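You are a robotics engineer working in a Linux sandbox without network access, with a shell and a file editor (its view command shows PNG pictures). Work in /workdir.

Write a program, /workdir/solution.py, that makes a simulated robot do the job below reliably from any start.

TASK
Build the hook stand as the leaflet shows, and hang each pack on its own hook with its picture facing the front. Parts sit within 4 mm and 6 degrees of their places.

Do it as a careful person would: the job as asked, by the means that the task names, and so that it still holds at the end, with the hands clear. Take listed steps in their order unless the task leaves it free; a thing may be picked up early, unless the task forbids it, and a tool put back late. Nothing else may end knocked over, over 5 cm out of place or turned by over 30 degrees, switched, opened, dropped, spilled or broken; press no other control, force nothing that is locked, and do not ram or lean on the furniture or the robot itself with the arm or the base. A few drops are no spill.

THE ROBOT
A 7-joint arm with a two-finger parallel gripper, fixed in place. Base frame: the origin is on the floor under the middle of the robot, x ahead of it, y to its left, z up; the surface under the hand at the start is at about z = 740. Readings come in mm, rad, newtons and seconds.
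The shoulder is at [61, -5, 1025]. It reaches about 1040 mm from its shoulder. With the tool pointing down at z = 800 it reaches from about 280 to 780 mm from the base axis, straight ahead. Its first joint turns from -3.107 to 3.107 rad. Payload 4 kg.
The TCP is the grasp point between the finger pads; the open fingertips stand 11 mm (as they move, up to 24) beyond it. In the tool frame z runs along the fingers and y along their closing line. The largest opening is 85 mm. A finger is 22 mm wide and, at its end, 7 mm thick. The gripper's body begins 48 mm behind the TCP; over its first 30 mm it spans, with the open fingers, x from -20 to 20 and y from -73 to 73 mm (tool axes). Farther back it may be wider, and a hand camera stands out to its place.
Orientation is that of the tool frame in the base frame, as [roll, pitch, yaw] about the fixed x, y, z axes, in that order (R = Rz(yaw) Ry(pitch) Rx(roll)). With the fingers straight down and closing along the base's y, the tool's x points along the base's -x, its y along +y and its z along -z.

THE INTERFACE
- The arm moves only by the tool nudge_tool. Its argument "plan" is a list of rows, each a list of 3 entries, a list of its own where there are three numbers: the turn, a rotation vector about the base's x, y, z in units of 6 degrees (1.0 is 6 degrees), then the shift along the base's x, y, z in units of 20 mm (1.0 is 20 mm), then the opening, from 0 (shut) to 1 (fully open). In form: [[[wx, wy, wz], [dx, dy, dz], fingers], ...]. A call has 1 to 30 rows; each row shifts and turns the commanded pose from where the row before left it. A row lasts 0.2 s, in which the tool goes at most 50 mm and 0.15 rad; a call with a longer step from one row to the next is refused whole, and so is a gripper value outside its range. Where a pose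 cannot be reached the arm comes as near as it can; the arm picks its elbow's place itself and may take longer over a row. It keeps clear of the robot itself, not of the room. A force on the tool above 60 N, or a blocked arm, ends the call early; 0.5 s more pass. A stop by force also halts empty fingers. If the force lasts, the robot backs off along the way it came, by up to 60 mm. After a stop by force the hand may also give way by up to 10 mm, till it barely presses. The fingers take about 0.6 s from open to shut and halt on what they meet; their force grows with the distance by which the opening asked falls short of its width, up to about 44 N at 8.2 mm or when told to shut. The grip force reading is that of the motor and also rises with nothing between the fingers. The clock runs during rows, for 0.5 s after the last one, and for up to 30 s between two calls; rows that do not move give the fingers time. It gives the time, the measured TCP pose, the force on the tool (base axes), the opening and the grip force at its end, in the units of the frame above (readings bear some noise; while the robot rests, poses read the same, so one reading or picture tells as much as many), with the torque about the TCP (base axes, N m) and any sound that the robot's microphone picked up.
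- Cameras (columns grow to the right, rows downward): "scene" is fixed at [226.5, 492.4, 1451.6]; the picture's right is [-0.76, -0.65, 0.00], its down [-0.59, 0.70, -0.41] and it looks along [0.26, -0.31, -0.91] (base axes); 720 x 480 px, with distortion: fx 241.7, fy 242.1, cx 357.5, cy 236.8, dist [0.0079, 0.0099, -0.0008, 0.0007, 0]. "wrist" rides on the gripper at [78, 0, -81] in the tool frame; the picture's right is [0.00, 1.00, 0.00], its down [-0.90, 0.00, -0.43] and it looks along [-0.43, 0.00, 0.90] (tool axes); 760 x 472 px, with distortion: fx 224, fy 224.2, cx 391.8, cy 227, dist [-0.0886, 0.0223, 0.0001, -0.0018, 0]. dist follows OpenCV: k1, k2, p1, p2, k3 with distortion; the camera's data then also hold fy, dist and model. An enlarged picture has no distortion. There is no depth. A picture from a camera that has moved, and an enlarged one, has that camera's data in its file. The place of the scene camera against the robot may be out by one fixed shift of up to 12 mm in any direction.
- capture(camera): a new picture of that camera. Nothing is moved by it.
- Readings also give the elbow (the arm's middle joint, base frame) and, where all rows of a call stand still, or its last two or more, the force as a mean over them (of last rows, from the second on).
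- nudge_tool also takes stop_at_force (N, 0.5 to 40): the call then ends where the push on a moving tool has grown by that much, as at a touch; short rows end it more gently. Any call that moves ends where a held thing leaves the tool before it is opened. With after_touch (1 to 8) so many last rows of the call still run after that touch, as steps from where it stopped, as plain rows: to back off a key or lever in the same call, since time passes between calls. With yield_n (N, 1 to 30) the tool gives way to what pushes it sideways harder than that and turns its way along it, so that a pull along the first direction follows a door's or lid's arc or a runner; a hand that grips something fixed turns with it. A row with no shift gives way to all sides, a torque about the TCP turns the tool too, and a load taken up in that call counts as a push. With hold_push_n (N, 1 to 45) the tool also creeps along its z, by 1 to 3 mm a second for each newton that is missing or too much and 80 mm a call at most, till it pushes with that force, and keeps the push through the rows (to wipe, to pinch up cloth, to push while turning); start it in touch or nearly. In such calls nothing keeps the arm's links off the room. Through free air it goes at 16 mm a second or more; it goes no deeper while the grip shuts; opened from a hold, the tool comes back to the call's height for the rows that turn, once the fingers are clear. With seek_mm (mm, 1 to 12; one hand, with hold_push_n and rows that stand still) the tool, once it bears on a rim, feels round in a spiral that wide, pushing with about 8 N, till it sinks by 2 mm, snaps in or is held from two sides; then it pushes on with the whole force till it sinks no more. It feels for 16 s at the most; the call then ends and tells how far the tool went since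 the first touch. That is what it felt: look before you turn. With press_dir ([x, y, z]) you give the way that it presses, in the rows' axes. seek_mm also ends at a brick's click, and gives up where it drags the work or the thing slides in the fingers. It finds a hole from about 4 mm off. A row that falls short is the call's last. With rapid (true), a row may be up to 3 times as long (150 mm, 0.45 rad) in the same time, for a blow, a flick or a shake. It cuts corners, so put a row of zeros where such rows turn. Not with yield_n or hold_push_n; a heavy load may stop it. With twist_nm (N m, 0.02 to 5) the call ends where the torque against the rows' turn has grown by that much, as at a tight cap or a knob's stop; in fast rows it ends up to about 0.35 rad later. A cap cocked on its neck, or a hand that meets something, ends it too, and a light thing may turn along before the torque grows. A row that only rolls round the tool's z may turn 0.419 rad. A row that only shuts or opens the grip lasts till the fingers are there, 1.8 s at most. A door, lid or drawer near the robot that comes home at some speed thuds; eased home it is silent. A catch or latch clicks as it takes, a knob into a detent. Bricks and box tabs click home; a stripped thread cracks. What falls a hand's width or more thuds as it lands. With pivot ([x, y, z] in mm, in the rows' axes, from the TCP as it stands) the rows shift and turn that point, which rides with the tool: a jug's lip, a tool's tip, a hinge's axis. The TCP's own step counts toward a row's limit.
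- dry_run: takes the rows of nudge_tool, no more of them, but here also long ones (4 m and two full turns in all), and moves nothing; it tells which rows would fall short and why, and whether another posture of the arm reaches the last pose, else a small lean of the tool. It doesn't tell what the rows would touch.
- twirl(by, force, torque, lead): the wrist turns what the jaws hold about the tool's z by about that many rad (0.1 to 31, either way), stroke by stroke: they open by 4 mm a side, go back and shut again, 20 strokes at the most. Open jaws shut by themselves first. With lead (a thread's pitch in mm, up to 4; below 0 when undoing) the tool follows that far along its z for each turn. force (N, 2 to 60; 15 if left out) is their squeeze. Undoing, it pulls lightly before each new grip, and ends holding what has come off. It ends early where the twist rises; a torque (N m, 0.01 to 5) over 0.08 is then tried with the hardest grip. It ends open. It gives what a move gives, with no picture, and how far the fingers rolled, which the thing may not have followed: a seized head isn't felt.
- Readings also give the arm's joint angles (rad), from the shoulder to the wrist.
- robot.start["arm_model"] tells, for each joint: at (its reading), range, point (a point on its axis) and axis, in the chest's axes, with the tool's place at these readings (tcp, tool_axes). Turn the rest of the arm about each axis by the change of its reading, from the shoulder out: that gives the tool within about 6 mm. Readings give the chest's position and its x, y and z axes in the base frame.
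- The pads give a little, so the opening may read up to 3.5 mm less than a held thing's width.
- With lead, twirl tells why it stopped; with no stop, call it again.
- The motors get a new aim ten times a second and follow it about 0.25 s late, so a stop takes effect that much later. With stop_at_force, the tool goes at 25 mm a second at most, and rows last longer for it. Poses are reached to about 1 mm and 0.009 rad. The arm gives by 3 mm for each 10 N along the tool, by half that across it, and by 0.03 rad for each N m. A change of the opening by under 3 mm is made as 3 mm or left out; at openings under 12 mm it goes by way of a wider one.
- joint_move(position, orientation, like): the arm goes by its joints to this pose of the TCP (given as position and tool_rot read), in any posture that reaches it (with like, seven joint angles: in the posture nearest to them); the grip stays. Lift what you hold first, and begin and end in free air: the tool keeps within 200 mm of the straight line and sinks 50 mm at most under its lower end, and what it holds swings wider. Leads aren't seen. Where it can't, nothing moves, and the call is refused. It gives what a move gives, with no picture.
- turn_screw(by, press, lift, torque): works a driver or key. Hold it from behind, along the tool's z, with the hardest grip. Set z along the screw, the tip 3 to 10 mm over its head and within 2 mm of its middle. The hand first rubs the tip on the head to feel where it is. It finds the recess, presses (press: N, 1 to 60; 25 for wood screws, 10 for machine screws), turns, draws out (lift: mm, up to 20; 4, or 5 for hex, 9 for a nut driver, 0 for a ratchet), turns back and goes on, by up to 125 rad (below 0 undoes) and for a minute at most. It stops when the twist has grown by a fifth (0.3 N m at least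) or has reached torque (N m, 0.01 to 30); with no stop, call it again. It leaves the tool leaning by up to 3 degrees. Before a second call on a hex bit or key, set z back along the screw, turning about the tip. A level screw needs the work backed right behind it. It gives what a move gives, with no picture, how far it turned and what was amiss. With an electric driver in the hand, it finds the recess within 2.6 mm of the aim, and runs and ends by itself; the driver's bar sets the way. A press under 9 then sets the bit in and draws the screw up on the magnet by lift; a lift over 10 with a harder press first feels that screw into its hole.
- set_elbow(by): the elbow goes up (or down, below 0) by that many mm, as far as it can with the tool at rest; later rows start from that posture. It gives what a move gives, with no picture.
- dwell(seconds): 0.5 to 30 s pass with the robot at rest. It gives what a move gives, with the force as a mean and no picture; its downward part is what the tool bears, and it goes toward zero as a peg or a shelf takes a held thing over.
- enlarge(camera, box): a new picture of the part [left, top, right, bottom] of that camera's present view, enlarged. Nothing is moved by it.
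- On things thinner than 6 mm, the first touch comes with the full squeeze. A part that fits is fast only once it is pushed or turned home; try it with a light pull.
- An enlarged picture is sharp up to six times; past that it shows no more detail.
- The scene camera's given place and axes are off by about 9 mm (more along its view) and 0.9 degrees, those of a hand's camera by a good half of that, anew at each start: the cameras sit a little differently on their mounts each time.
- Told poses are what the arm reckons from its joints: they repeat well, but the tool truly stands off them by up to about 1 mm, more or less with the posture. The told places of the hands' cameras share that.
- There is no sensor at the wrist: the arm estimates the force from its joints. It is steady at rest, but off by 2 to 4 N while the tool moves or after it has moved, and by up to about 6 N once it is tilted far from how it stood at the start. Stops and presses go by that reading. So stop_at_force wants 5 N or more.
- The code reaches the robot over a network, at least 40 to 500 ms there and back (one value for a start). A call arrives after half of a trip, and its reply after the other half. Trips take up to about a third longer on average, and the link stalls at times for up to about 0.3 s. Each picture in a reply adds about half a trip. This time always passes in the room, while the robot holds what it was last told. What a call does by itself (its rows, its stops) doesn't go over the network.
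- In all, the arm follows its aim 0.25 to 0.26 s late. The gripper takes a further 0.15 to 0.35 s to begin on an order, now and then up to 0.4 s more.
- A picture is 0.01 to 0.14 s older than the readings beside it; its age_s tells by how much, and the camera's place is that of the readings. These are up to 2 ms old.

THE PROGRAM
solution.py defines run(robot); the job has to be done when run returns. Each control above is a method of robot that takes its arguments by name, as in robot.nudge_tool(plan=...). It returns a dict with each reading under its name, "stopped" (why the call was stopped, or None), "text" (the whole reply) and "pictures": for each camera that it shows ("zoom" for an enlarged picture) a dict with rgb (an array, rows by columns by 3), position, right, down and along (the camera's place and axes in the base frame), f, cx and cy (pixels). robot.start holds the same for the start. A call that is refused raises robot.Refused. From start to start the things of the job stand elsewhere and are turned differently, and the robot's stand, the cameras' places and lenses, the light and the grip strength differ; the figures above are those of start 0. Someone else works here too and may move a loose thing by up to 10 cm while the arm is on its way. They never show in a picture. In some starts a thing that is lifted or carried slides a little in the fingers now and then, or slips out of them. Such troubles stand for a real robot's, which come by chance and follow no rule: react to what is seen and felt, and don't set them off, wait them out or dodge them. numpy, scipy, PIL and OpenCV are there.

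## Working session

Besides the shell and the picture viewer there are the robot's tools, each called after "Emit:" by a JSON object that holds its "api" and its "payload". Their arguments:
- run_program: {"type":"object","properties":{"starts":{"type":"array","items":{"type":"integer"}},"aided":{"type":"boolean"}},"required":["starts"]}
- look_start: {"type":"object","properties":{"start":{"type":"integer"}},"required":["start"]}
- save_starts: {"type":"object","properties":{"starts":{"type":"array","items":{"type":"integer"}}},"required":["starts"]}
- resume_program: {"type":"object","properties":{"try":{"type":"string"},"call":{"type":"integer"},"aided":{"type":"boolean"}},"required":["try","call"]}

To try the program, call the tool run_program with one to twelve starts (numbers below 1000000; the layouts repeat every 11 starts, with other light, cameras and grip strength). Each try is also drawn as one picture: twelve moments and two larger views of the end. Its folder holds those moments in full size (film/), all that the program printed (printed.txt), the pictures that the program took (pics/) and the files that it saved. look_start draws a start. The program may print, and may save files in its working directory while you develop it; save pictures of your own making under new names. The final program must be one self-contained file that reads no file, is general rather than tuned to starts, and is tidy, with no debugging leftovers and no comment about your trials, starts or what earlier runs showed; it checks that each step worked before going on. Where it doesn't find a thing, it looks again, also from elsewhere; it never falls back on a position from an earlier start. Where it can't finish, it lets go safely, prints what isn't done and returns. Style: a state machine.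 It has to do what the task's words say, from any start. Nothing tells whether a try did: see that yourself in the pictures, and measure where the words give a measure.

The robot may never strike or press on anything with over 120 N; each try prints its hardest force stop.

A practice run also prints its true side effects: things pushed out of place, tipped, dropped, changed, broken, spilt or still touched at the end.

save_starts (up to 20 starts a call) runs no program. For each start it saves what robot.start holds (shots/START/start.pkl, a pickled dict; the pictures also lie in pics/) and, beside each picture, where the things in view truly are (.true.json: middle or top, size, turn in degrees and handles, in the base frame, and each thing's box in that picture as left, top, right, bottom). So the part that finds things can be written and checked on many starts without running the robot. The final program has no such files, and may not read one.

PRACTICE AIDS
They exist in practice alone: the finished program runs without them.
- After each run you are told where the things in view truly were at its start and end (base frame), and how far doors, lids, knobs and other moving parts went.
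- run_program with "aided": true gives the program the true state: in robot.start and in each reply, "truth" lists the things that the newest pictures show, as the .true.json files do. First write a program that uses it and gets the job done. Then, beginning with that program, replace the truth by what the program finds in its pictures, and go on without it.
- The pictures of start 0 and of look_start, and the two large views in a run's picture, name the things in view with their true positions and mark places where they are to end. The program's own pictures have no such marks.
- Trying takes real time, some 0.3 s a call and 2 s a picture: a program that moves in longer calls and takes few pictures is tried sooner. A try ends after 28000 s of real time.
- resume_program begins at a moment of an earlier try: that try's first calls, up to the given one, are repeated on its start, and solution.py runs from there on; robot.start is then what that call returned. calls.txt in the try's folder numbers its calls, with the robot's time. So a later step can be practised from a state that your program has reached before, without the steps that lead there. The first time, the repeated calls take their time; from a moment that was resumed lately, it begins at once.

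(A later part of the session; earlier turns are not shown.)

```bash
cd /workdir; ls; wc -l src/*.py dev/*.py; cat src/a_poses.py src/b_shapes.py src/c_arm.py
```

```text
__pycache__
dev
pics
runs
shots
solution.py
src
start0
v
   113 src/a_poses.py
   178 src/b_shapes.py
   119 src/c_arm.py
   375 src/d_vision.py
   256 src/e_parts.py
   288 src/f_planner.py
   492 src/g_job.py
    75 dev/base.py
    14 dev/col.py
    36 dev/e1.py
    24 dev/e2.py
    37 dev/e3.py
    37 dev/e4.py
    25 dev/e5.py
    23 dev/e6.py
    46 dev/fit.py
    29 dev/fit_bar.py
    43 dev/fit_rest.py
    34 dev/g1.py
    50 dev/g2.py
    79 dev/geo.py
    31 dev/lib.py
    13 dev/sheet.py
    18 dev/t1.py
    10 dev/t10.py
    25 dev/t11.py
    18 dev/t12.py
    24 dev/t2.py
    11 dev/t3.py
    18 dev/t4.py
    19 dev/t5.py
    23 dev/t6.py
    50 dev/t7.py
    12 dev/t8.py
    20 dev/t9.py
    79 dev/wrap.py
  2744 total
"""Builds the hook stand from its parts and hangs the three packs on it.

The hand camera is calibrated on the stand's foot.  Every part is then measured by
fitting its outline to pictures: where it lies, how it sits in the fingers, and where
it has come to rest.  Lengths are in mm and poses are 4x4 matrices in the base frame.
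"""
import collections
import contextlib
import enum
import functools
import itertools
import math

import cv2
import numpy as np
from scipy.optimize import least_squares
from scipy.spatial.transform import Rotation

TABLE_Z = 740.0
FULL_OPENING = 85.0
X_AXIS, Y_AXIS, Z_AXIS = np.eye(3)


class Trouble(Exception):
    """A step did not go as planned."""


class Moved(Trouble):
    """A thing is no longer where it was seen."""


class Dropped(Trouble):
    """The part is no longer between the fingers."""


# ----------------------------------------------------------------------------- poses

def shift(x=0.0, y=0.0, z=0.0):
    pose = np.eye(4)
    pose[:3, 3] = x, y, z
    return pose


def twist(step):
    """The pose made of the shift step[:3] and the rotation vector step[3:] (rad)."""
    pose = shift(*step[:3])
    pose[:3, :3] = cv2.Rodrigues(np.array(step[3:], float))[0]
    return pose


def turn(axis, degrees):
    return twist([0, 0, 0, *(math.radians(degrees) * np.asarray(axis))])


def inverse(pose):
    back = np.eye(4)
    back[:3, :3] = pose[:3, :3].T
    back[:3, 3] = -pose[:3, :3].T @ pose[:3, 3]
    return back


def carry(pose, points):
    return np.asarray(points, float) @ pose[:3, :3].T + pose[:3, 3]


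def heading(pose):
    """Direction of a pose's x axis seen from above, in degrees."""
    return math.degrees(math.atan2(pose[1, 0], pose[0, 0]))


def laid_flat(pose):
    return shift(*pose[:2, 3], TABLE_Z) @ turn(Z_AXIS, heading(pose))


def rotation_between(a, b):
    """The rotation vector, in the outer frame, that turns pose a into pose b."""
    return Rotation.from_matrix(b[:3, :3] @ a[:3, :3].T).as_rotvec()


def gap(a, b):
    """Distance (mm) and angle (degrees) between two poses."""
    cosine = (np.sum(a[:3, :3] * b[:3, :3]) - 1) / 2
    return np.linalg.norm(a[:3, 3] - b[:3, 3]), math.degrees(math.acos(np.clip(cosine, -1, 1)))


def blend(a, b, share):
    pose = twist([0, 0, 0, *(share * rotation_between(a, b))]) @ a
    pose[:3, 3] = a[:3, 3] + share * (b[:3, 3] - a[:3, 3])
    return pose


def subdivide(poses, step, angle):
    """The poses after the first, with more put in so that no step is too long."""
    dense = []
    for a, b in zip(poses, poses[1:]):
        distance, turned = gap(a, b)
        count = max(1, math.ceil(max(distance / step, turned / angle)))
        dense += [blend(a, b, (i + 1) / count) for i in range(count)]
    return dense


def unit(vectors):
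    return vectors / np.maximum(np.linalg.norm(vectors, axis=-1, keepdims=True), 1e-9)


def grid(*axes):
    return np.array(list(itertools.product(*axes)), float)


def span(reach, step):
    count = int(round(reach / step))
    return np.arange(-count, count + 1) * step



# ---------------------------------------------------------------------------- shapes

def box_distance(points, boxes):
    """Distance from each point to the nearest box; below zero inside a box."""
    beyond = np.maximum(boxes[:, :, 0] - points[:, None], points[:, None] - boxes[:, :, 1])
    outside = np.sqrt((np.maximum(beyond, 0) ** 2).sum(2))
    return (outside + np.minimum(beyond.max(2), 0)).min(1)


def ring(x0, x1, y0, y1, z):
    return [(x0, y0, z), (x1, y0, z), (x1, y1, z), (x0, y1, z), (x0, y0, z)]


def both_sides(boxes, axis):
    """The boxes and their mirror images across this axis."""
    boxes = np.array(boxes, float).reshape(-1, 3, 2)
    mirrored = boxes.copy()
    mirrored[:, axis] = -boxes[:, axis, ::-1]
    return np.vstack([boxes, mirrored]).reshape(-1, 6).tolist()


class Shape:
    """Boxes (x0, x1, y0, y1, z0, z1), lines and round wires, sampled along their length."""

    def __init__(self, boxes, lines=(), wires=(), creases=True, spacing=2.0):
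        self.boxes = np.array(boxes, float).reshape(-1, 3, 2)
        self.spacing = spacing
        rows = [self._creases()] if creases else []
        for paths, on_wire in ((lines, False), (wires, True)):
            rows += [self._samples(a, b, on_wire) for path in paths for a, b in zip(path, path[1:])]
        rows = np.vstack(rows)
        self.points, self.tangents, self.on_wire = rows[:, :3], rows[:, 3:6], rows[:, 6] > 0
        self.corners = grid(*zip(self.points.min(0), self.points.max(0)))
        self.middle = self.corners.mean(0)
        self.radius = np.linalg.norm(self.corners[0] - self.middle)

    def _samples(self, a, b, on_wire=False):
        a, b = np.array(a, float), np.array(b, float)
        count = max(1, round(np.linalg.norm(b - a) / self.spacing))
        points = a + np.outer((np.arange(count) + 0.5) / count, b - a)
        return np.hstack([points, np.tile([*unit(b - a), on_wire], (count, 1))])

    def _creases(self):
        """Samples of those box edges that are edges of the whole solid."""
        rows = []
        for box in self.boxes:
            for a, b in itertools.combinations(grid(*box), 2):
                if np.count_nonzero(a - b) == 1:
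                    samples = self._samples(a, b)
                    quarters = grid(*[[0] if along else [-0.1, 0.1] for along in a - b])
                    filled = sum(box_distance(samples[:, :3] + quarter, self.boxes) < 0
                                 for quarter in quarters)
                    rows.append(samples[filled % 2 == 1])
        return np.vstack(rows)


class Body:
    """A shape at a pose."""

    def __init__(self, shape, pose):
        self.shape, self.pose = shape, pose

    @property
    def middle(self):
        return carry(self.pose, self.shape.middle)

    @property
    def corners(self):
        return carry(self.pose, self.shape.corners)

    @property
    def lowest(self):
        return (self.shape.points @ self.pose[2, :3]).min() + self.pose[2, 3]

    @property
    def highest(self):
        return (self.shape.points @ self.pose[2, :3]).max() + self.pose[2, 3]

    def blocks(self, eye, points):
        """Which of the points this body hides; the camera's own housing hides nothing."""
        back = inverse(self.pose)
        near = 40 / np.linalg.norm(points - eye, axis=1, keepdims=True)
        eye = carry(back, eye)
        slope = 1 / (carry(back, points) - eye + 1e-9)[:, None]
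        low = (self.shape.boxes[:, :, 0] + 0.2 - eye) * slope
        high = (self.shape.boxes[:, :, 1] - 0.2 - eye) * slope
        enter, leave = np.minimum(low, high).max(2), np.maximum(low, high).min(2)
        return ((enter < leave) & (leave > near) & (enter < 1)).any(1)

    def clearance(self, other, enough=30.0):
        """The gap to another body, told up to `enough`."""
        least = enough
        for a, b in ((self, other), (other, self)):
            relative = inverse(b.pose) @ a.pose
            bounds = b.shape.corners[[0, -1]].T[None]
            if box_distance(carry(relative, [a.shape.middle]), bounds) > a.shape.radius + least:
                break
            points = carry(relative, a.shape.points)
            points = points[box_distance(points, bounds) < least]
            if len(points):
                least = min(least, box_distance(points, b.shape.boxes).min())
        return least


def fingertip(opening):
    """How far the fingertips stand beyond the TCP."""
    return math.sqrt(57.5 ** 2 - (opening / 2 - 5.5) ** 2) - 33


@functools.lru_cache(maxsize=None)
def hand_shape(opening):
    half, tip = opening / 2, fingertip(opening)
    finger = [(-11, 11, half, half + 7.5, tip - 37.5, tip),
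              (-9, 9, half + 7, half + 13, tip - 38, tip - 17),
              (-13.5, 13.5, half + 2, half + 19, tip - 46, tip - 36),
              (-13.5, 13.5, half + 19, half + 25, tip - 46, tip - 41),
              (-13.5, 13.5, half + 2, half + 31, tip - 57, tip - 45.5)]
    for share in np.linspace(0, 1, 5):
        y, z = 13.2 + share * (half - 5.5), -77.5 + share * (tip + 33)
        finger.append((-19.5, 19.5, y - 5.5, y + 5.5, z - 6, z + 6))
        y, z = 62 + share * (half - 37), -87 + share * (tip + 34)
        finger.append((-13.5, 13.5, y - 7, y + 7, z - 8, z + 6))
    body = [(-37.5, 37.5, -37.5, 37.5, -150, -63), (-47, 47, -47, 47, -350, -150),
            (-62, -37, -18, 18, -135, -95), (40, 85, -46, 46, -175, -140),
            (37, 68, -13, 13, -125, -95), (68, 101, -13, 13, -110, -75)]
    return Shape(both_sides(finger, 1) + body, spacing=5.0)


def hand_at(tool, opening):
    return Body(hand_shape(round(opening)), tool)


def post_shape():
    levels = [ring(-r, r, -r, r, z) for r, z in ((5, -75), (7.5, -71), (7.5, 71), (5, 75))]
    return Shape([(-7.5, 7.5, -7.5, 7.5, -71, 71), (-5, 5, -5, 5, -75, 75)],
                 lines=levels + list(zip(*levels))[:4], creases=False)


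def bar_shape():
    """A web with slanted teeth between the notches, and a cap at each end."""
    teeth = [(14, 21), (15.8, 25.2), (56.2, 25.2), (58, 21),
             (86, 21), (87.8, 25.2), (101.2, 25.2), (103, 21)]
    teeth = [(-x, z) for x, z in teeth[::-1]] + teeth
    lines = [[(x, -4, z), (x, 4, z)] for x, z in teeth]
    for side in (-1, 1):
        cap = [ring(side * 103.1, side * 127, -11.9, 11.9, z) for z in (0, 25)]
        lines += [[(x, side * 4, z) for x, z in teeth], [(-103, side * 4, 1), (103, side * 4, 1)],
                  *cap, *list(zip(*cap))[:4]]
    return Shape([(-103, 103, -4, 4, 1, 21)] + both_sides(
        [(103.1, 127, -11.9, 11.9, 0, 25), (15.8, 56.2, -4, 4, 21, 25.2),
         (87.8, 101.2, -4, 4, 21, 25.2)], 0), lines=lines, creases=False)


def leaflet_shape():
    """A leaning sheet whose lower edge lies along x, with steps of boxes under it."""
    steps = [(-210, 210, 0.53 * z + 1, 193, z - 12, z) for z in range(12, 265, 12)]
    sheet = [(-210, 0, 0), (210, 0, 0), (210, 140, 264), (-210, 140, 264), (-210, 0, 0)]
    return Shape(steps, lines=[sheet], creases=False, spacing=5.0)


# The front of every part faces its own -y.
FOOT = Shape([(-130, 130, -55, 55, 0, 10)] + both_sides(
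    [(103, 127, 23, 27, 10, 42), (103, 127, 43, 47, 10, 42),
     (103, 107, 27, 43, 10, 42), (123, 127, 27, 43, 10, 42)], 0),
    lines=[ring(-100.8, 100.8, -50.5, -21.8, 10.2)])
POST = post_shape()
BAR = bar_shape()
HOOK = Shape([(-13, 13, -6.8, 6.8, -3, 0), (-13, 13, -6.8, -4.4, -32.2, -3),
              (-13, 13, 4.4, 6.8, -23, -3)],
             wires=[[(-8, -7, -26), (-8, -60, -26), (-8, -65, -23.1), (-6.5, -67.5, -22.5),
                     (6.5, -67.5, -22.5), (8, -65, -23.1), (8, -60, -26), (8, -7, -26)]])
PACK = Shape([(-22.8, 22.8, -10.9, 10.9, 0, 74.6), (-23, 23, -0.9, 0.9, 74.6, 83.8),
              (-23, 23, -0.9, 0.9, 94, 104)] + both_sides([(14, 23, -0.9, 0.9, 83.8, 94)], 0))
BLOCK = Shape([(-132.5, 132.5, -32.5, 32.5, 0, 8.5), (-132.5, -41.5, -32.5, 32.5, 8.5, 31),
               (-37, 127, 13.5, 21.5, 8.5, 45)])
LEAFLET = leaflet_shape()

# ------------------------------------------------------------------------------- arm

SHOULDER = np.array([60.0, 0.0, 1025.0])
UPPER_ARM, FOREARM, WRIST_TO_TCP = 420.8, 314.3, 309.5
FULL_STRETCH = 727.0
POINT_DOWN = turn(Y_AXIS, 180)


def bearing(point):
    """Direction of a point from the arm's first axis, in degrees."""
    return math.degrees(math.atan2(point[1] - SHOULDER[1], point[0] - SHOULDER[0]))


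def radius_of(point):
    return math.hypot(point[0] - SHOULDER[0], point[1] - SHOULDER[1])


def around(direction, radius, z):
    """The pose at this bearing and radius from the first axis, x pointing outward."""
    return shift(*SHOULDER[:2]) @ turn(Z_AXIS, direction) @ shift(radius, 0, z)


def posture(tool):
    """Joint angles with the elbow up, and how far the wrist is from the shoulder."""
    wrist = tool[:3, 3] - WRIST_TO_TCP * tool[:3, 2] - SHOULDER
    stretch = np.linalg.norm(wrist)
    cosine = (stretch ** 2 - UPPER_ARM ** 2 - FOREARM ** 2) / (2 * UPPER_ARM * FOREARM)
    q1 = math.atan2(wrist[1], wrist[0])
    q4 = math.acos(np.clip(cosine, -1, 1))
    q2 = math.acos(wrist[2] / stretch) - math.atan2(
        FOREARM * math.sin(q4), UPPER_ARM + FOREARM * math.cos(q4))
    hand = (twist([0, 0, 0, 0, -q2 - q4, 0]) @ twist([0, 0, 0, 0, 0, -q1]) @ tool)[:3, :3]
    q5 = -math.atan2(hand[1, 2], hand[0, 2])
    q6 = math.acos(np.clip(hand[2, 2], -1, 1))
    q7 = math.atan2(hand[2, 1], hand[2, 0])
    return np.array([q1, q2, 0.0, q4, q5, q6, q7]), stretch


def tool_at(q):
    """The inverse of posture."""
    arm = twist([*SHOULDER, 0, 0, q[0]]) @ twist([0, 0, 0, 0, q[1], 0]) @ shift(z=UPPER_ARM)
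    arm = arm @ twist([0, 0, 0, 0, q[3], 0]) @ shift(z=FOREARM) @ twist([0, 0, 0, 0, 0, -q[4]])
    return arm @ twist([0, 0, 0, 0, q[5], 0]) @ twist([0, 0, WRIST_TO_TCP, 0, 0, math.pi - q[6]])


def ease(tool):
    """How far a pose is inside the arm's limits, in mm or in half degrees."""
    q, stretch = posture(tool)
    spare = min(2.45 - q[3], 2.3 - abs(q[4]), q[5] - 0.3, 1.97 - q[5], 2.92 - abs(q[6]))
    return min(FULL_STRETCH - stretch, 2 * math.degrees(spare))


class Arm:
    """Moves the tool through poses and keeps track of the commanded pose."""

    def __init__(self, robot):
        self.robot = robot
        self._read(robot.start)
        self.aim = self.pose.copy()
        self.opening = min(self.width, FULL_OPENING)

    def _read(self, reply):
        self.pose = shift(*reply["position"])
        self.pose[:3, :3] = Rotation.from_euler("xyz", reply["tool_rot"]).as_matrix()
        self.width = reply["grip_width"]
        self.squeeze = reply["finger_force"]
        self.force = np.array(reply["force"])
        self.joints = np.array(reply["joint angles"])

    @property
    def hand(self):
        return hand_at(self.pose, min(self.width, FULL_OPENING))

    @property
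    def swivel(self):
        """How far (rad) the joints are from the posture with the elbow up."""
        return np.abs(self.joints - posture(self.pose)[0]).max()

    def _row(self, a, b):
        return [(rotation_between(a, b) / math.radians(6)).tolist(),
                ((b[:3, 3] - a[:3, 3]) / 20).tolist(), self.opening / FULL_OPENING]

    def move(self, poses, step=35.0, guard=None, settle=2):
        """Goes through the poses.  Returns False where it was stopped on the way."""
        dense = subdivide([self.aim, *poses], step, min(7.5, step * 0.4))
        dense += [dense[-1]] * settle
        options = {"stop_at_force": guard} if guard else {}
        for first in range(0, len(dense), 30):
            chunk = [self.aim] + dense[first:first + 30]
            reply = self.robot.nudge_tool(
                plan=[self._row(a, b) for a, b in zip(chunk, chunk[1:])], **options)
            self._read(reply)
            self.aim = chunk[-1]
            distance, angle = gap(self.aim, self.pose)
            if reply["stopped"] or distance > 12 or angle > 4:
                self.aim = self.pose.copy()
                return False
        if not guard:
            self.aim = blend(self.aim, self.pose, 1.0 if distance > 2 or angle > 0.8 else 0.25)
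        return True

    def set_opening(self, opening):
        self.opening = float(np.clip(opening, 0, FULL_OPENING))
        self._read(self.robot.nudge_tool(plan=[self._row(self.aim, self.aim)] * 2))

    def raise_elbow(self):
        self._read(self.robot.set_elbow(by=250))
        self.aim = self.pose.copy()

    def unwind(self, tool):
        """Goes by the joints to this pose, with the elbow up."""
        reply = self.robot.joint_move(
            position=tool[:3, 3].tolist(),
            orientation=Rotation.from_matrix(tool[:3, :3]).as_euler("xyz").tolist(),
            like=posture(tool)[0].tolist())
        self._read(reply)
        self.aim = self.pose.copy()
```

```bash
cd /workdir; cat src/d_vision.py
```

```text
# ---------------------------------------------------------------------------- vision

# Hue (degrees), saturation and brightness (share of white) of each colour.
COLOURS = {
    "yellow": ((48, 75), (0.55, 1), (0.45, 9)),
    "red": ((-18, 10), (0.38, 1), (0.15, 9)),
    "blue": ((198, 238), (0.45, 1), (0.12, 9)),
    "green": ((100, 150), (0.45, 1), (0.12, 9)),
    "purple": ((248, 292), (0.35, 1), (0.12, 9)),
    "pine": ((31, 52), (0.15, 0.65), (0.62, 9)),
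    "wood": ((12, 42), (0.18, 0.8), (0.2, 0.8)),
    "pale": ((-30, 330), (0, 0.17), (0.55, 9)),
}
MAP_CELL = 3.0


def sample(image, pixels):
    """Values of the image at a two-dimensional array of pixel positions."""
    return cv2.remap(image, pixels.astype(np.float32), None, cv2.INTER_LINEAR,
                     borderMode=cv2.BORDER_REPLICATE)


def white_of(pictures):
    """The colour that white things have under this light."""
    rgb = np.vstack([picture.rgb[::4, ::4].reshape(-1, 3) for picture in pictures])
    rgb = rgb[rgb.max(1) < 252]
    return np.median(rgb[rgb.min(1) >= np.percentile(rgb.min(1), 88)], axis=0)


def camera_pose(shot):
    axes = np.transpose([shot["right"], shot["down"], shot["along"]])
    pose = shift(*shot["position"])
    pose[:3, :3] = Rotation.from_matrix(axes).as_matrix()
    return pose


class Picture:
    """An undistorted picture from the hand camera."""

    def __init__(self, shot, hand, mount):
        self.pose = camera_pose(shot) @ mount
        self.rgb, self.hand = shot["rgb"], hand
        self.focal, self.centre = shot["f"], np.array([shot["cx"], shot["cy"]])
        self.size = np.array(self.rgb.shape[1::-1])
        self._tones, self._masks = {}, {}

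    @property
    def eye(self):
        return self.pose[:3, 3]

    def project(self, points):
        seen = carry(inverse(self.pose), points)
        return self.centre + self.focal * seen[..., :2] / np.maximum(seen[..., 2:], 1.0)

    def inside(self, pixels, margin=4):
        return ((pixels > margin) & (pixels < self.size - 1 - margin)).all(-1)

    def tone(self, blur):
        if blur not in self._tones:
            self._tones[blur] = cv2.GaussianBlur(np.sqrt(self.rgb + np.float32(4)), (0, 0), blur)
        return self._tones[blur]

    def mask(self, colour, white):
        if colour not in self._masks:
            self._masks[colour] = self._classify(colour, white)
        return self._masks[colour]

    def _classify(self, colour, white):
        balanced = (self.tone(1) ** 2 - 4) / np.float32(white)
        hsv = cv2.cvtColor(np.maximum(balanced, 0), cv2.COLOR_RGB2HSV)
        hsv[..., 0] = (hsv[..., 0] + 30) % 360 - 30
        low, high = np.transpose(COLOURS["wood"])
        bench = hsv[((hsv >= low) & (hsv <= high)).all(2)]
        low, high = np.transpose(COLOURS[colour])
        if colour == "pine" and len(bench):  # yellower and lighter than the bench
            low[[0, 2]] = np.median(bench[:, 0]) + 3.5, np.median(bench[:, 2]) * 1.08
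        return ((hsv >= low) & (hsv <= high)).all(2).astype(np.float32)

    def unhidden(self, points, bodies):
        """Indices of the points that are in the picture with nothing in front."""
        index = np.flatnonzero(self.inside(self.project(points)))
        for body in [*bodies, self.hand]:
            index = index[~body.blocks(self.eye, points[index])]
        return index


class Camera:
    """Takes enlarged pictures with the hand camera."""

    def __init__(self, robot, arm):
        self.robot, self.arm = robot, arm
        shot = robot.start["pictures"]["wrist"]
        self.told_place = inverse(arm.pose) @ camera_pose(shot)
        self.mount = np.eye(4)
        self.lens = np.array([[shot["f"], 0, shot["cx"]], [0, shot["fy"], shot["cy"]], [0, 0, 1]])
        self.distortion = np.array(shot["dist"], float)
        self.size = np.array(shot["rgb"].shape[1::-1])

    @property
    def place(self):
        """The camera's pose in the tool frame."""
        return self.told_place @ self.mount

    def _enlarge(self, seen, margin):
        seen = np.column_stack([seen[:, :2], np.maximum(seen[:, 2], 20)])
        pixels = cv2.projectPoints(seen, np.zeros(3), np.zeros(3), self.lens, self.distortion)[0]
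        pixels = np.clip(pixels[:, 0], 0, self.size)
        size = np.clip(np.ptp(pixels, axis=0) + 2 * margin, self.size / 6, self.size)
        corner = np.clip((pixels.min(0) + pixels.max(0) - size) / 2, 0, self.size - size)
        reply = self.robot.enlarge(camera="wrist", box=[int(v) for v in (*corner, *corner + size)])
        return Picture(reply["pictures"]["zoom"], self.arm.hand, self.mount)

    def close_up(self, points, margin=14):
        return self._enlarge(carry(inverse(self.arm.pose @ self.place), points), margin)

    def wide(self):
        """A picture of the whole field that the fingers leave free."""
        return self._enlarge(grid([0], [-105, 9], [100]), 0)


class Outline:
    """The edges of a body that a picture should show."""

    on_wire = False
    vagueness = 0.15  # how far, in mm, such a line may be seen from where it is
    least_blur = 0.0

    def __init__(self, picture, body, others, limit=400):
        shape = body.shape
        chosen = shape.on_wire == self.on_wire
        points = carry(body.pose, shape.points[chosen])
        index = picture.unhidden(points, [body, *others])
        stride = max(1, math.ceil(len(index) / limit))
        index = index[::stride]
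        tangents = shape.tangents[chosen][index] @ body.pose[:3, :3].T
        self.picture, self.points = picture, points[index]
        self.pixels = picture.project(self.points)
        ahead = picture.project(self.points + 0.1 * tangents) - self.pixels
        self.along = unit(ahead)
        self.normals = self.along @ [[0, 1], [-1, 0]]
        self.grain = carry(inverse(picture.pose), self.points)[:, 2] / picture.focal
        # Each sample counts by its length on view, and a line against the background
        # counts more than one between two faces.
        sight = unit(self.points - picture.eye)
        backed = np.all([body.blocks(picture.eye, self.points + 60 * sight
                                     + side * unit(np.cross(tangents, sight)))
                         for side in (-0.8, 0.8)], axis=0)
        length = np.linalg.norm(ahead, axis=1) * 10 * self.grain * shape.spacing * stride
        self.weights = length * np.where(backed, 0.35, 1.0)

    def _blur(self, millimetres):
        pixels = max(millimetres, self.least_blur) / np.median(self.grain)
        return 2 ** int(np.clip(np.log2(pixels), 0, 3))

    def _contrast(self, look, pixels, way, apart):
        return np.linalg.norm(look(pixels + apart * way) - look(pixels - apart * way), axis=2)

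    def support(self, motions, tolerance):
        """For each motion of the body, the length of outline that then lies on edges."""
        blur = self._blur(tolerance * 0.7)
        look = functools.partial(sample, self.picture.tone(blur))
        moved = self.points @ motions[:, :3, :3].transpose(0, 2, 1) + motions[:, None, :3, 3]
        pixels = self.picture.project(moved)
        across, along = (self._contrast(look, pixels, way, 1.3 * blur)
                         for way in (self.normals, self.along))
        contrast = np.maximum(across - along, 0)
        return (contrast / (contrast + 1.2) * self.picture.inside(pixels)) @ self.weights

    def offsets(self, reach):
        """How far (mm) the likeliest edge lies from each sample, and how clear it is."""
        def look(pixels):
            return sum(sample(tone, pixels + k * self.along) for k in (-3, -1, 1, 3)) / 4

        blur = self._blur(reach / 3)
        tone = self.picture.tone(blur)
        limit = max(2.5 * blur, reach / np.median(self.grain))
        steps = span(limit + 0.5 * blur, blur / 2)
        line = self.pixels + steps[:, None, None] * self.normals
        slope = self._contrast(look, line, self.normals, blur).T
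        before, here, after, steps = slope[:, :-2], slope[:, 1:-1], slope[:, 2:], steps[1:-1]
        merit = ((here > before) & (here >= after)) * np.minimum(here, 1.5)
        merit = merit * np.exp(-1.5 * (steps / limit) ** 2)
        best = np.arange(len(merit)), merit.argmax(1)
        bend = np.minimum(before[best] - 2 * here[best] + after[best], -1e-6)
        offset = steps[best[1]] + np.clip(0.25 * (before[best] - after[best]) / bend, -1, 1) * blur
        return offset * self.grain, np.clip((here[best] - 0.15) / 0.5, 0, 1) * (merit[best] > 0)

    def slopes(self, frame):
        """How the samples move across their edges with a twist of this frame."""
        camera = self.picture.pose
        skew = -((self.pixels - self.picture.centre) * self.normals).sum(1) / self.picture.focal
        push = np.column_stack([self.normals, skew]) @ camera[:3, :3].T @ frame[:3, :3]
        return np.hstack([push, np.cross(carry(inverse(frame), self.points), push)])


class WireOutline(Outline):
    """The wires of a body; they show as streaks that differ from what lies on either side."""

    on_wire = True
    vagueness = 0.35
    least_blur = 1.0

    def _contrast(self, look, pixels, way, apart):
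        middle, aside = look(pixels), way * np.maximum(3 / self.grain, 2 * apart)[:, None]
        return np.minimum(*(np.linalg.norm(look(pixels + side * aside) - middle, axis=2)
                            for side in (-1, 1)))


def outlines(body, pictures, others, limit=400):
    sorts = (Outline, WireOutline) if body.shape.on_wire.any() else (Outline,)
    found = [sort(picture, body, others, limit) for picture in pictures for sort in sorts]
    return [outline for outline in found if len(outline.points) >= 6]


def agreement(body, pictures, others):
    """The share of the body's outline that lies on edges, and the length on view.

    Lines across count as much as lines along, so a long thing cannot slide unnoticed.
    """
    rated = total = 0.0
    for picture in pictures:
        eased = Body(body.shape, body.pose)
        if len(pictures) > 1:  # far-apart views disagree by a millimetre or two
            refine(eased, shift(*body.middle), np.array([2, 2, 2, 0, 0, 0.01]), [picture],
                   others, (3, 2))
        found, sought = np.eye(2), 2 * np.eye(2)
        for outline in outlines(eased, [picture], others, 800):
            offset, clarity = outline.offsets(4 * outline.vagueness + 2 * np.median(outline.grain))
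            scatter = np.hypot(2 * outline.vagueness, 0.9 * outline.grain)
            hit = clarity * np.exp(-0.5 * (offset / scatter) ** 2)
            found = found + (outline.normals.T * outline.weights * hit) @ outline.normals
            sought = sought + (outline.normals.T * outline.weights) @ outline.normals
        length = np.trace(sought) - 4
        rated += length * math.sqrt(np.linalg.det(found) / np.linalg.det(sought))
        total += length
    return rated / max(total, 1.0), total


def refine(body, frame, freedom, pictures, others, reaches):
    """Draws the body onto the edges by twists of `frame` about as large as `freedom`."""
    prior, total = 1 / (freedom + 1e-6) ** 2, np.zeros(6)
    for reach in reaches:
        rows = [np.zeros((0, 9))]
        for outline in outlines(body, pictures, others):
            offset, clarity = outline.offsets(reach)
            noise = np.hypot(outline.vagueness, 0.5 * outline.grain)
            rows.append(np.column_stack([
                outline.slopes(frame), offset, np.maximum(reach / 3, 2 * noise),
                clarity * outline.weights / (20 * noise ** 2)]))
        rows = np.vstack(rows)
        slopes, (offset, scale, trust), step = rows[:, :6], rows[:, 6:].T, np.zeros(6)
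        for softness in (3, 2, 1.5, 1, 1, 1):
            weight = trust / (1 + ((offset - slopes @ step) / (softness * scale)) ** 2) ** 2
            step = np.linalg.solve((slopes.T * weight) @ slopes + np.diag(prior),
                                   (slopes.T * weight) @ offset - prior * total)
        total += step
        body.pose = frame @ twist(step) @ inverse(frame) @ body.pose


def distinct(twists, support, count, apart):
    """The best supported twists that are no near neighbours of better ones."""
    twists, chosen = twists[np.argsort(-support)], []
    while len(twists) and len(chosen) < count:
        chosen.append(twists[0])
        twists = twists[(np.abs(twists - twists[0]) > apart).any(1)]
    return np.array(chosen)


def locate(body, frame, freedom, pictures, others, rivals=1):
    """Searches round the body's pose for its outline.  Returns the body as found, rated.

    `freedom` gives the shifts (mm) along and the turns (degrees) about the axes of `frame`.
    The search runs from coarse to fine; `rivals` guesses are followed to the end.
    """
    def motions(twists):
        moves = np.tile(np.eye(4), (len(twists), 1, 1))
        moves[:, :3, :3] = Rotation.from_rotvec(twists[:, 3:]).as_matrix()
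        moves[:, :3, 3] = twists[:, :3]
        return frame @ moves @ inverse(frame)

    freedom = np.array([*freedom[:3], *np.radians(freedom[3:])])
    lever = np.linalg.norm(carry(body.pose, body.shape.points) - frame[:3, 3], axis=1).max()
    scales = np.array([1, 1, 1, *[1.5 / lever] * 3])
    step = 0.8
    while np.prod([len(span(f, step * s)) for f, s in zip(freedom, scales)]) > 2500:
        step *= 1.15
    twists = grid(*[span(f, step * s) for f, s in zip(freedom, scales)])
    views = outlines(body, pictures, others, 160)
    while True:
        moves = motions(twists)
        support = sum((view.support(moves, step) for view in views), np.zeros(len(twists)))
        support *= 1 - 0.03 * ((twists / (freedom + 1e-6)) ** 2).sum(1)
        if step <= 1.2:
            break
        step /= 2
        nearby = grid(*[[-step * s, 0, step * s] if f > step * s else [0]
                        for f, s in zip(freedom, scales)])
        best = distinct(twists, support, max(4, 2500 // len(nearby)), 2.5 * step * scales)
        twists = np.unique((best[:, None] + nearby).reshape(-1, 6).round(6), axis=0)
    guesses = [Body(body.shape, move @ body.pose)
               for move in motions(distinct(twists, support, rivals, 2 * scales))]
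    for guess in guesses:
        refine(guess, frame, freedom, pictures, others, (1.5, 1.0, 0.7, 0.5))
        guess.rating, guess.on_view = agreement(guess, pictures, others)
    return max(guesses, key=lambda guess: guess.rating)


def solve_mount(pictures, sightings):
    """How the camera sits on its mount, from sightings of one thing that lies flat.

    Returns the correction of the camera's pose, the thing's pose and the worst misfit in mm.
    """
    corners, first = sightings[0].shape.corners, laid_flat(sightings[0].pose)

    def place(x):
        return first @ twist([x[6], x[7], 0, 0, 0, x[8]])

    def misfit(x):
        common = carry(place(x), corners)
        errors = []
        for picture, sighting in zip(pictures, sightings):
            seen = carry(inverse(picture.pose) @ sighting.pose, corners)
            told = carry(inverse(picture.pose @ twist(x[:6])), common)
            errors.append(told[:, :2] * seen[:, 2:] / told[:, 2:] - seen[:, :2])
        return np.concatenate([np.ravel(errors), x[:3] / 20, x[3:6] * 10])

    solution = least_squares(misfit, np.zeros(9), loss="soft_l1", x_scale="jac")
    return twist(solution.x[:6]), place(solution.x), np.abs(solution.fun[:-6]).max()


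class TopView:
    """A map of the bench, made by laying the pictures onto level planes."""

    def __init__(self, pictures, white):
        self.pictures, self.white = pictures, white
        eyes = np.array([picture.eye[:2] for picture in pictures])
        self.origin = eyes.min(0) - 400
        xs, ys = (np.arange(a, b, MAP_CELL) for a, b in zip(self.origin, eyes.max(0) + 400))
        self.cells = np.dstack(np.meshgrid(xs, ys))

    def share(self, colour, z):
        """For each cell at this height, the share of its views that show the colour."""
        points = np.dstack([self.cells, np.full(self.cells.shape[:2], z)])
        hits = views = 0.0
        for picture in self.pictures:
            pixels = picture.project(points)
            seen = picture.inside(pixels, 0)
            hits = hits + seen * sample(picture.mask(colour, self.white), pixels)
            views = views + seen
        return np.float32(hits / np.maximum(views, 1))

    def look_up(self, layer, points):
        return sample(layer, (points[None, :, :2] - self.origin) / MAP_CELL)[0]

    def patches(self, colour, z, length, width, count):
        """Poses of the best matches for a level rectangle of this colour."""
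        share = self.share(colour, z)
        offsets = span(math.hypot(length, width) / 2 + 18, MAP_CELL)
        x, y = np.meshgrid(offsets, offsets)
        angles = np.arange(0, 180, min(15, 600 / length))
        matches = []
        for angle in np.radians(angles):
            beyond = np.maximum(np.abs(x * np.cos(angle) + y * np.sin(angle)) - length / 2,
                                np.abs(y * np.cos(angle) - x * np.sin(angle)) - width / 2)
            core, rim = beyond <= 0, (beyond > 3) & (beyond < 15)
            matches.append(cv2.filter2D(share, -1, np.float32(core / core.sum() - rim / rim.sum())))
        best, turned = np.max(matches, 0), np.argmax(matches, 0)
        poses = []
        while len(poses) < count and best.max() > 0.12:
            cell = np.unravel_index(best.argmax(), best.shape)
            poses.append(shift(*self.cells[cell], z) @ turn(Z_AXIS, angles[turned[cell]]))
            best[np.linalg.norm(self.cells - self.cells[cell], axis=2) < 0.6 * length] = 0
        return poses
```

```bash
cd /workdir; cat src/e_parts.py
```

```text
# ----------------------------------------------------------------------------- parts

# The tool's pose in the part's frame, the width held, the opening asked and a cost.
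Grasp = collections.namedtuple("Grasp", "pose width ask cost")


def grasps(width, ask, points, spins, leans, depths):
    """Grasps from the part's top, with the fingertips `depth` beyond each point."""
    found = []
    for (i, point), spin, lean, (j, depth) in itertools.product(
            enumerate(points), spins, leans, enumerate(depths)):
        pose = shift(*point) @ turn(Z_AXIS, spin) @ turn(Y_AXIS, lean) @ POINT_DOWN
        found.append(Grasp(pose @ shift(z=depth - fingertip(width)), width, ask,
                           30 * i + 15 * j + abs(lean) + 0.3 * max(lean, 0)))
    return found


class Rest:
    """A way for a thing to lie, known by a level patch of its colour."""

    def __init__(self, shape, tip, patch, length, width, turns, freedom):
        self.pose = tip @ shift(*-np.array(patch))
        self.height = -Body(shape, self.pose).lowest
        self.length, self.width, self.turns = length, width, turns
        self.freedom = (freedom[0], freedom[0], 0, 0, 0, freedom[1])


class Kind:
    """What all parts of one sort share.

    paint: points that show the part's colour.  twins: turns that leave it the same.
    way_in: shifts from its place that lead it there.  press: how far past its place it is sent.
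    guard: the force (N) at which that move is given up.
    play: how far it may sit off a seat, as shifts and turns about `pivot`, where it is borne.
    """

    def __init__(self, shape, paint=(), rests=(), grasps=(), twins=(np.eye(4),), way_in=(),
                 press=0.0, guard=14, pivot=(0, 0, 0), play=()):
        self.shape, self.paint, self.grasps, self.twins = shape, paint, grasps, twins
        self.rests = [Rest(shape, *rest) for rest in rests]
        self.way_in, self.press, self.guard = [shift(*offset) for offset in way_in], press, guard
        self.pivot, self.play = shift(*pivot), play


UPRIGHT, HALF_TURN = np.eye(4), turn(Z_AXIS, 180)
FOOT_KIND = Kind(
    FOOT, grid(span(95, 10), [-48, -24], [10]), [(UPRIGHT, (0, -36, 10), 201, 29, (0, 180), (15, 4))],
    [grasp for x in (-115, 115)
     for grasp in grasps(24, 0, [(x, 35, 26)], (0, 90, 180, 270), span(20, 10), [6])])
BLOCK_KIND = Kind(BLOCK, grid(span(125, 10), [-25], [8]),
                  [(UPRIGHT, (0, 0, 15), 265, 65, (0, 180), (15, 5))])
LEAFLET_KIND = Kind(LEAFLET, grid(span(200, 10), [2], [4]),
                    [(UPRIGHT, (0, 20, 5), 420, 30, (0, 180), (25, 4))])
POST_KIND = Kind(
    POST, grasps=grasps(15, 0, [(0, 0, 57)], (0, 90, 180, 270), span(60, 10), (14, -1)),
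    twins=[turn(Z_AXIS, spin) @ turn(X_AXIS, end)
           for end in (0, 180) for spin in (0, 90, 180, 270)],
    way_in=[(0, 0, 42), (0, 0, 0)], press=3.0, pivot=(0, 0, -60), play=(3, 3, 4, 2, 2, 2))
BAR_KIND = Kind(
    BAR, grid(span(120, 6), [0], [15]),
    [(UPRIGHT, (0, 0, 22), 254, 10, (0,), (8, 4))],
    grasps(8, 0, [(x, 0, 12) for x in (0, 25, -25)], (0, 180), span(30, 10), (9, 4)),
    twins=[UPRIGHT, HALF_TURN], way_in=[(0, 0, 31), (0, 0, 0)], press=3.0,
    play=(5, 5, 5, 1.5, 1.5, 1.5))
HOOK_KIND = Kind(
    HOOK, grasps=grasps(13.6, 0, [(0, 0, -9)], (0, 180), span(40, 10), (10, 5)),
    way_in=[(0, -3, 38), (0, -3, 23.5), (0, -0.2, 23.5), (0, -0.2, 0)], press=2.0,
    play=(5, 4, 0.5, 5, 1, 2))
PACK_KIND = Kind(
    PACK, grid([-19, 19], [0], [80, 89, 99]),
    [(UPRIGHT, (0, 0, 75), 46, 22, (0, 45, 90, 135), (20, 24))],
    grasps(46, 43, [(0, 0, 62)], (90, 270), span(50, 10), (6, -5)),
    way_in=[(0, -53, 6), (0, -30, 6), (0, -20, 4.5), (0, 0, 4), (0, 0, 0.5)], guard=8,
    pivot=(0, 0, 94), play=(5, 10, 2, 4, 3, 6))

# Places as the leaflet shows them, and where the block holds its parts.
SOCKETS = [shift(x, 35, 87) for x in (-115, 115)]
BAR_PLACE = shift(0, 35, 142)
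NOTCHES = [shift(x, 0, 24) for x in (-72, 0, 72)]
ON_HOOK = shift(0, -33.5, -118.5)
CARD_CHROMA = np.array([0.17, 0.03, -0.2])
PACK_COLOURS = ["blue", "green", "purple"]
BLOCK_HOLES = [shift(x, 0, 83) for x in (-64, -112)]
BLOCK_RAIL = [shift(x, 17, 48) for x in (-12.5, 45.5, 103.5)]


class Thing(Body):
    """Something on the bench; its pose is None while it is not found.

    holder: the thing that it stands in or hangs on.  slot: which of its kind's places it is for.
    home: it has been seen to sit there as it should.
    """

    def __init__(self, name, kind, colour=None, slot=None):
        super().__init__(kind.shape, None)
        self.name, self.kind, self.colour, self.slot = name, kind, colour, slot
        self.holder, self.home = None, False
        self.facing_known = kind is not PACK_KIND
        self.tries = 0


class Bench:
    """All that is known about the things on the bench."""

    def __init__(self):
        self.foot = Thing("foot", FOOT_KIND, "yellow")
        self.block = Thing("hook block", BLOCK_KIND, "pine")
        self.posts = [Thing(f"post {i + 1}", POST_KIND) for i in range(2)]
        self.bar = Thing("crossbar", BAR_KIND, "red", 0)
        self.hooks = [Thing(f"hook {i + 1}", HOOK_KIND) for i in range(3)]
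        self.packs = [Thing(f"{colour} pack", PACK_KIND, colour, slot)
                      for slot, colour in enumerate(PACK_COLOURS)]
        self.steps = [self.posts, [self.bar], self.hooks, self.packs]
        self.parts = [part for step in self.steps for part in step]
        self.leaflets = []
        self.white = None

    def bodies(self, *but):
        return [thing for thing in (self.foot, self.block, *self.parts, *self.leaflets)
                if thing.pose is not None and thing not in but]

    def fitted(self, kind):
        return {part.slot: part for part in self.parts if part.kind is kind and part.home}

    def move(self, thing, pose):
        """Gives a thing a new pose; what it holds goes with it."""
        for part in self.parts:
            if part.holder is thing:
                part.pose = pose @ inverse(thing.pose) @ part.pose
        thing.pose = pose

    def free_slots(self, part):
        """The places that this part could go to now."""
        ready = {POST_KIND: [0, 1], BAR_KIND: [0] * (len(self.fitted(POST_KIND)) == 2),
                 HOOK_KIND: [0, 1, 2] * len(self.fitted(BAR_KIND)),
                 PACK_KIND: [slot for slot in self.fitted(HOOK_KIND) if slot == part.slot]}
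        taken = [other.slot for other in self.parts
                 if other is not part and other.kind is part.kind and other.holder is self.foot]
        return [slot for slot in ready[part.kind] if slot not in taken]

    def drawn_place(self, kind, slot):
        """The place in the leaflet, in the foot's frame."""
        if kind is POST_KIND:
            return SOCKETS[slot]
        if kind is BAR_KIND:
            return BAR_PLACE
        return BAR_PLACE @ NOTCHES[slot] @ (ON_HOOK if kind is PACK_KIND else UPRIGHT)

    def support(self, kind, slot):
        """The thing by which a part is steered to its place."""
        if kind is PACK_KIND:
            return self.fitted(HOOK_KIND)[slot]
        return self.bar if kind is HOOK_KIND else self.foot

    def place(self, kind, slot):
        """Where the part has to go; a pack goes by the way its hook really hangs."""
        drawn = self.foot.pose @ self.drawn_place(kind, slot)
        if kind is not PACK_KIND:
            return drawn
        x, _, z = carry(inverse(drawn) @ self.support(kind, slot).pose, [0, -45, -26])
        return drawn @ shift(x, 0, z - 92.5)

    def sits_well(self, part):
        """Whether the part is borne where the leaflet shows it, and level."""
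        drawn = self.foot.pose @ self.drawn_place(part.kind, part.slot)
        offset = (inverse(drawn @ part.kind.pivot) @ part.pose @ part.kind.pivot)[:3, 3]
        if part.kind is PACK_KIND:
            offset[2] += 2.5  # its weight draws the hook down
        angle = 1.2 if part.kind is BAR_KIND else 8
        return np.linalg.norm(offset) < 4 and gap(part.pose, drawn)[1] < angle

    def way_out(self, part):
        """The part's poses from clear of its holder down to where it is."""
        if part.holder is self.foot:
            return [part.pose @ offset for offset in part.kind.way_in[:-1]] + [part.pose]
        return [shift(z=40 if part.holder else 20) @ part.pose, part.pose]


def tint(thing, body, pictures, others, white):
    """The share of the thing's painted points that show its colour with it at this pose."""
    points, values = carry(body.pose, thing.kind.paint), [np.zeros(0)]
    for picture in pictures:
        index = picture.unhidden(points, others)
        if len(index):
            mask = picture.mask(thing.colour, white)
            values.append(sample(mask, picture.project(points[index])[None])[0])
    values = np.concatenate(values)
    return values.mean() if len(values) else 0.0


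def sightings(thing, view, others, uncalibrated=False):
    """Yields each likely place of the thing on the bench top."""
    for rest in thing.kind.rests:
        for patch in view.patches(thing.colour, TABLE_Z + rest.height, rest.length, rest.width, 6):
            guesses = [Body(thing.shape, patch @ turn(Z_AXIS, angle) @ rest.pose)
                       for angle in rest.turns]
            freedom = (15, 15, 18, 1, 1, 4) if uncalibrated else rest.freedom
            found = max((locate(guess, patch, freedom, view.pictures, others)
                         for guess in guesses), key=lambda body: body.rating)
            if (found.rating > 0.5 and all(found.clearance(other) > -3 for other in others)
                    and tint(thing, found, view.pictures, others, view.white) > 0.5):
                yield found


def search(thing, view, others, uncalibrated=False):
    """The best sighting of the whole thing, or None."""
    best = None
    for found in sightings(thing, view, others, uncalibrated):
        whole = any(picture.inside(picture.project(found.corners), -10).all()
                    for picture in view.pictures)
        if whole and (best is None or found.rating > best.rating):
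            best = found
            if best.rating > 0.72:
                break
    return best


def search_leaflets(view, others):
    """The leaflets that face the robot; the hand has to keep clear of them."""
    leaflets, wood = [], view.share("wood", TABLE_Z)
    found = sightings(Thing("leaflet", LEAFLET_KIND, "pale"), view, others)
    for sheet in sorted(found, key=lambda body: -body.rating):
        before = carry(sheet.pose, grid(span(200, 10), [-12], [0]))
        if (sheet.rating > 0.6 and sheet.pose[:3, 1] @ (sheet.middle - SHOULDER) > 0
                and view.look_up(wood, before).mean() > 0.4
                and all(sheet.clearance(other) > 0 for other in leaflets)):
            leaflets.append(sheet)
    return leaflets


def front_share(pack, pictures, others, white):
    """Above a half where the pack's -y face is the one with the picture; None if unseen.

    The picture is printed on the pack's own colour, while the back is plain card.
    """
    def chroma(picture, points):
        pixels = picture.project(points)[None]
        logs = np.log(np.mean(sample(picture.tone(1), pixels)[0] ** 2, axis=0) / white)
        return logs - logs.mean() - CARD_CHROMA

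    clearest, share = 20.0, None
    for picture, side in itertools.product(pictures, (-1, 1)):
        face = carry(pack.pose, grid(span(15, 3), [11 * side], np.arange(36, 69, 3)))
        face = face[picture.unhidden(face, [pack, *others])]
        tab = carry(pack.pose, grid([-19, 19], [0], np.arange(78, 101, 2)))
        tab = tab[picture.unhidden(tab, others)]
        if len(face) > 50 and len(tab) > 4:
            sight = picture.eye - face.mean(0)
            height = 33 * side * (pack.pose[:3, 1] @ sight) * picture.focal / (sight @ sight)
            if height > clearest:
                own = chroma(picture, tab)
                coloured = np.clip(2.5 * (chroma(picture, face) @ own) / (own @ own), 0, 1)
                clearest, share = height, coloured if side < 0 else 1 - coloured
    return share
```

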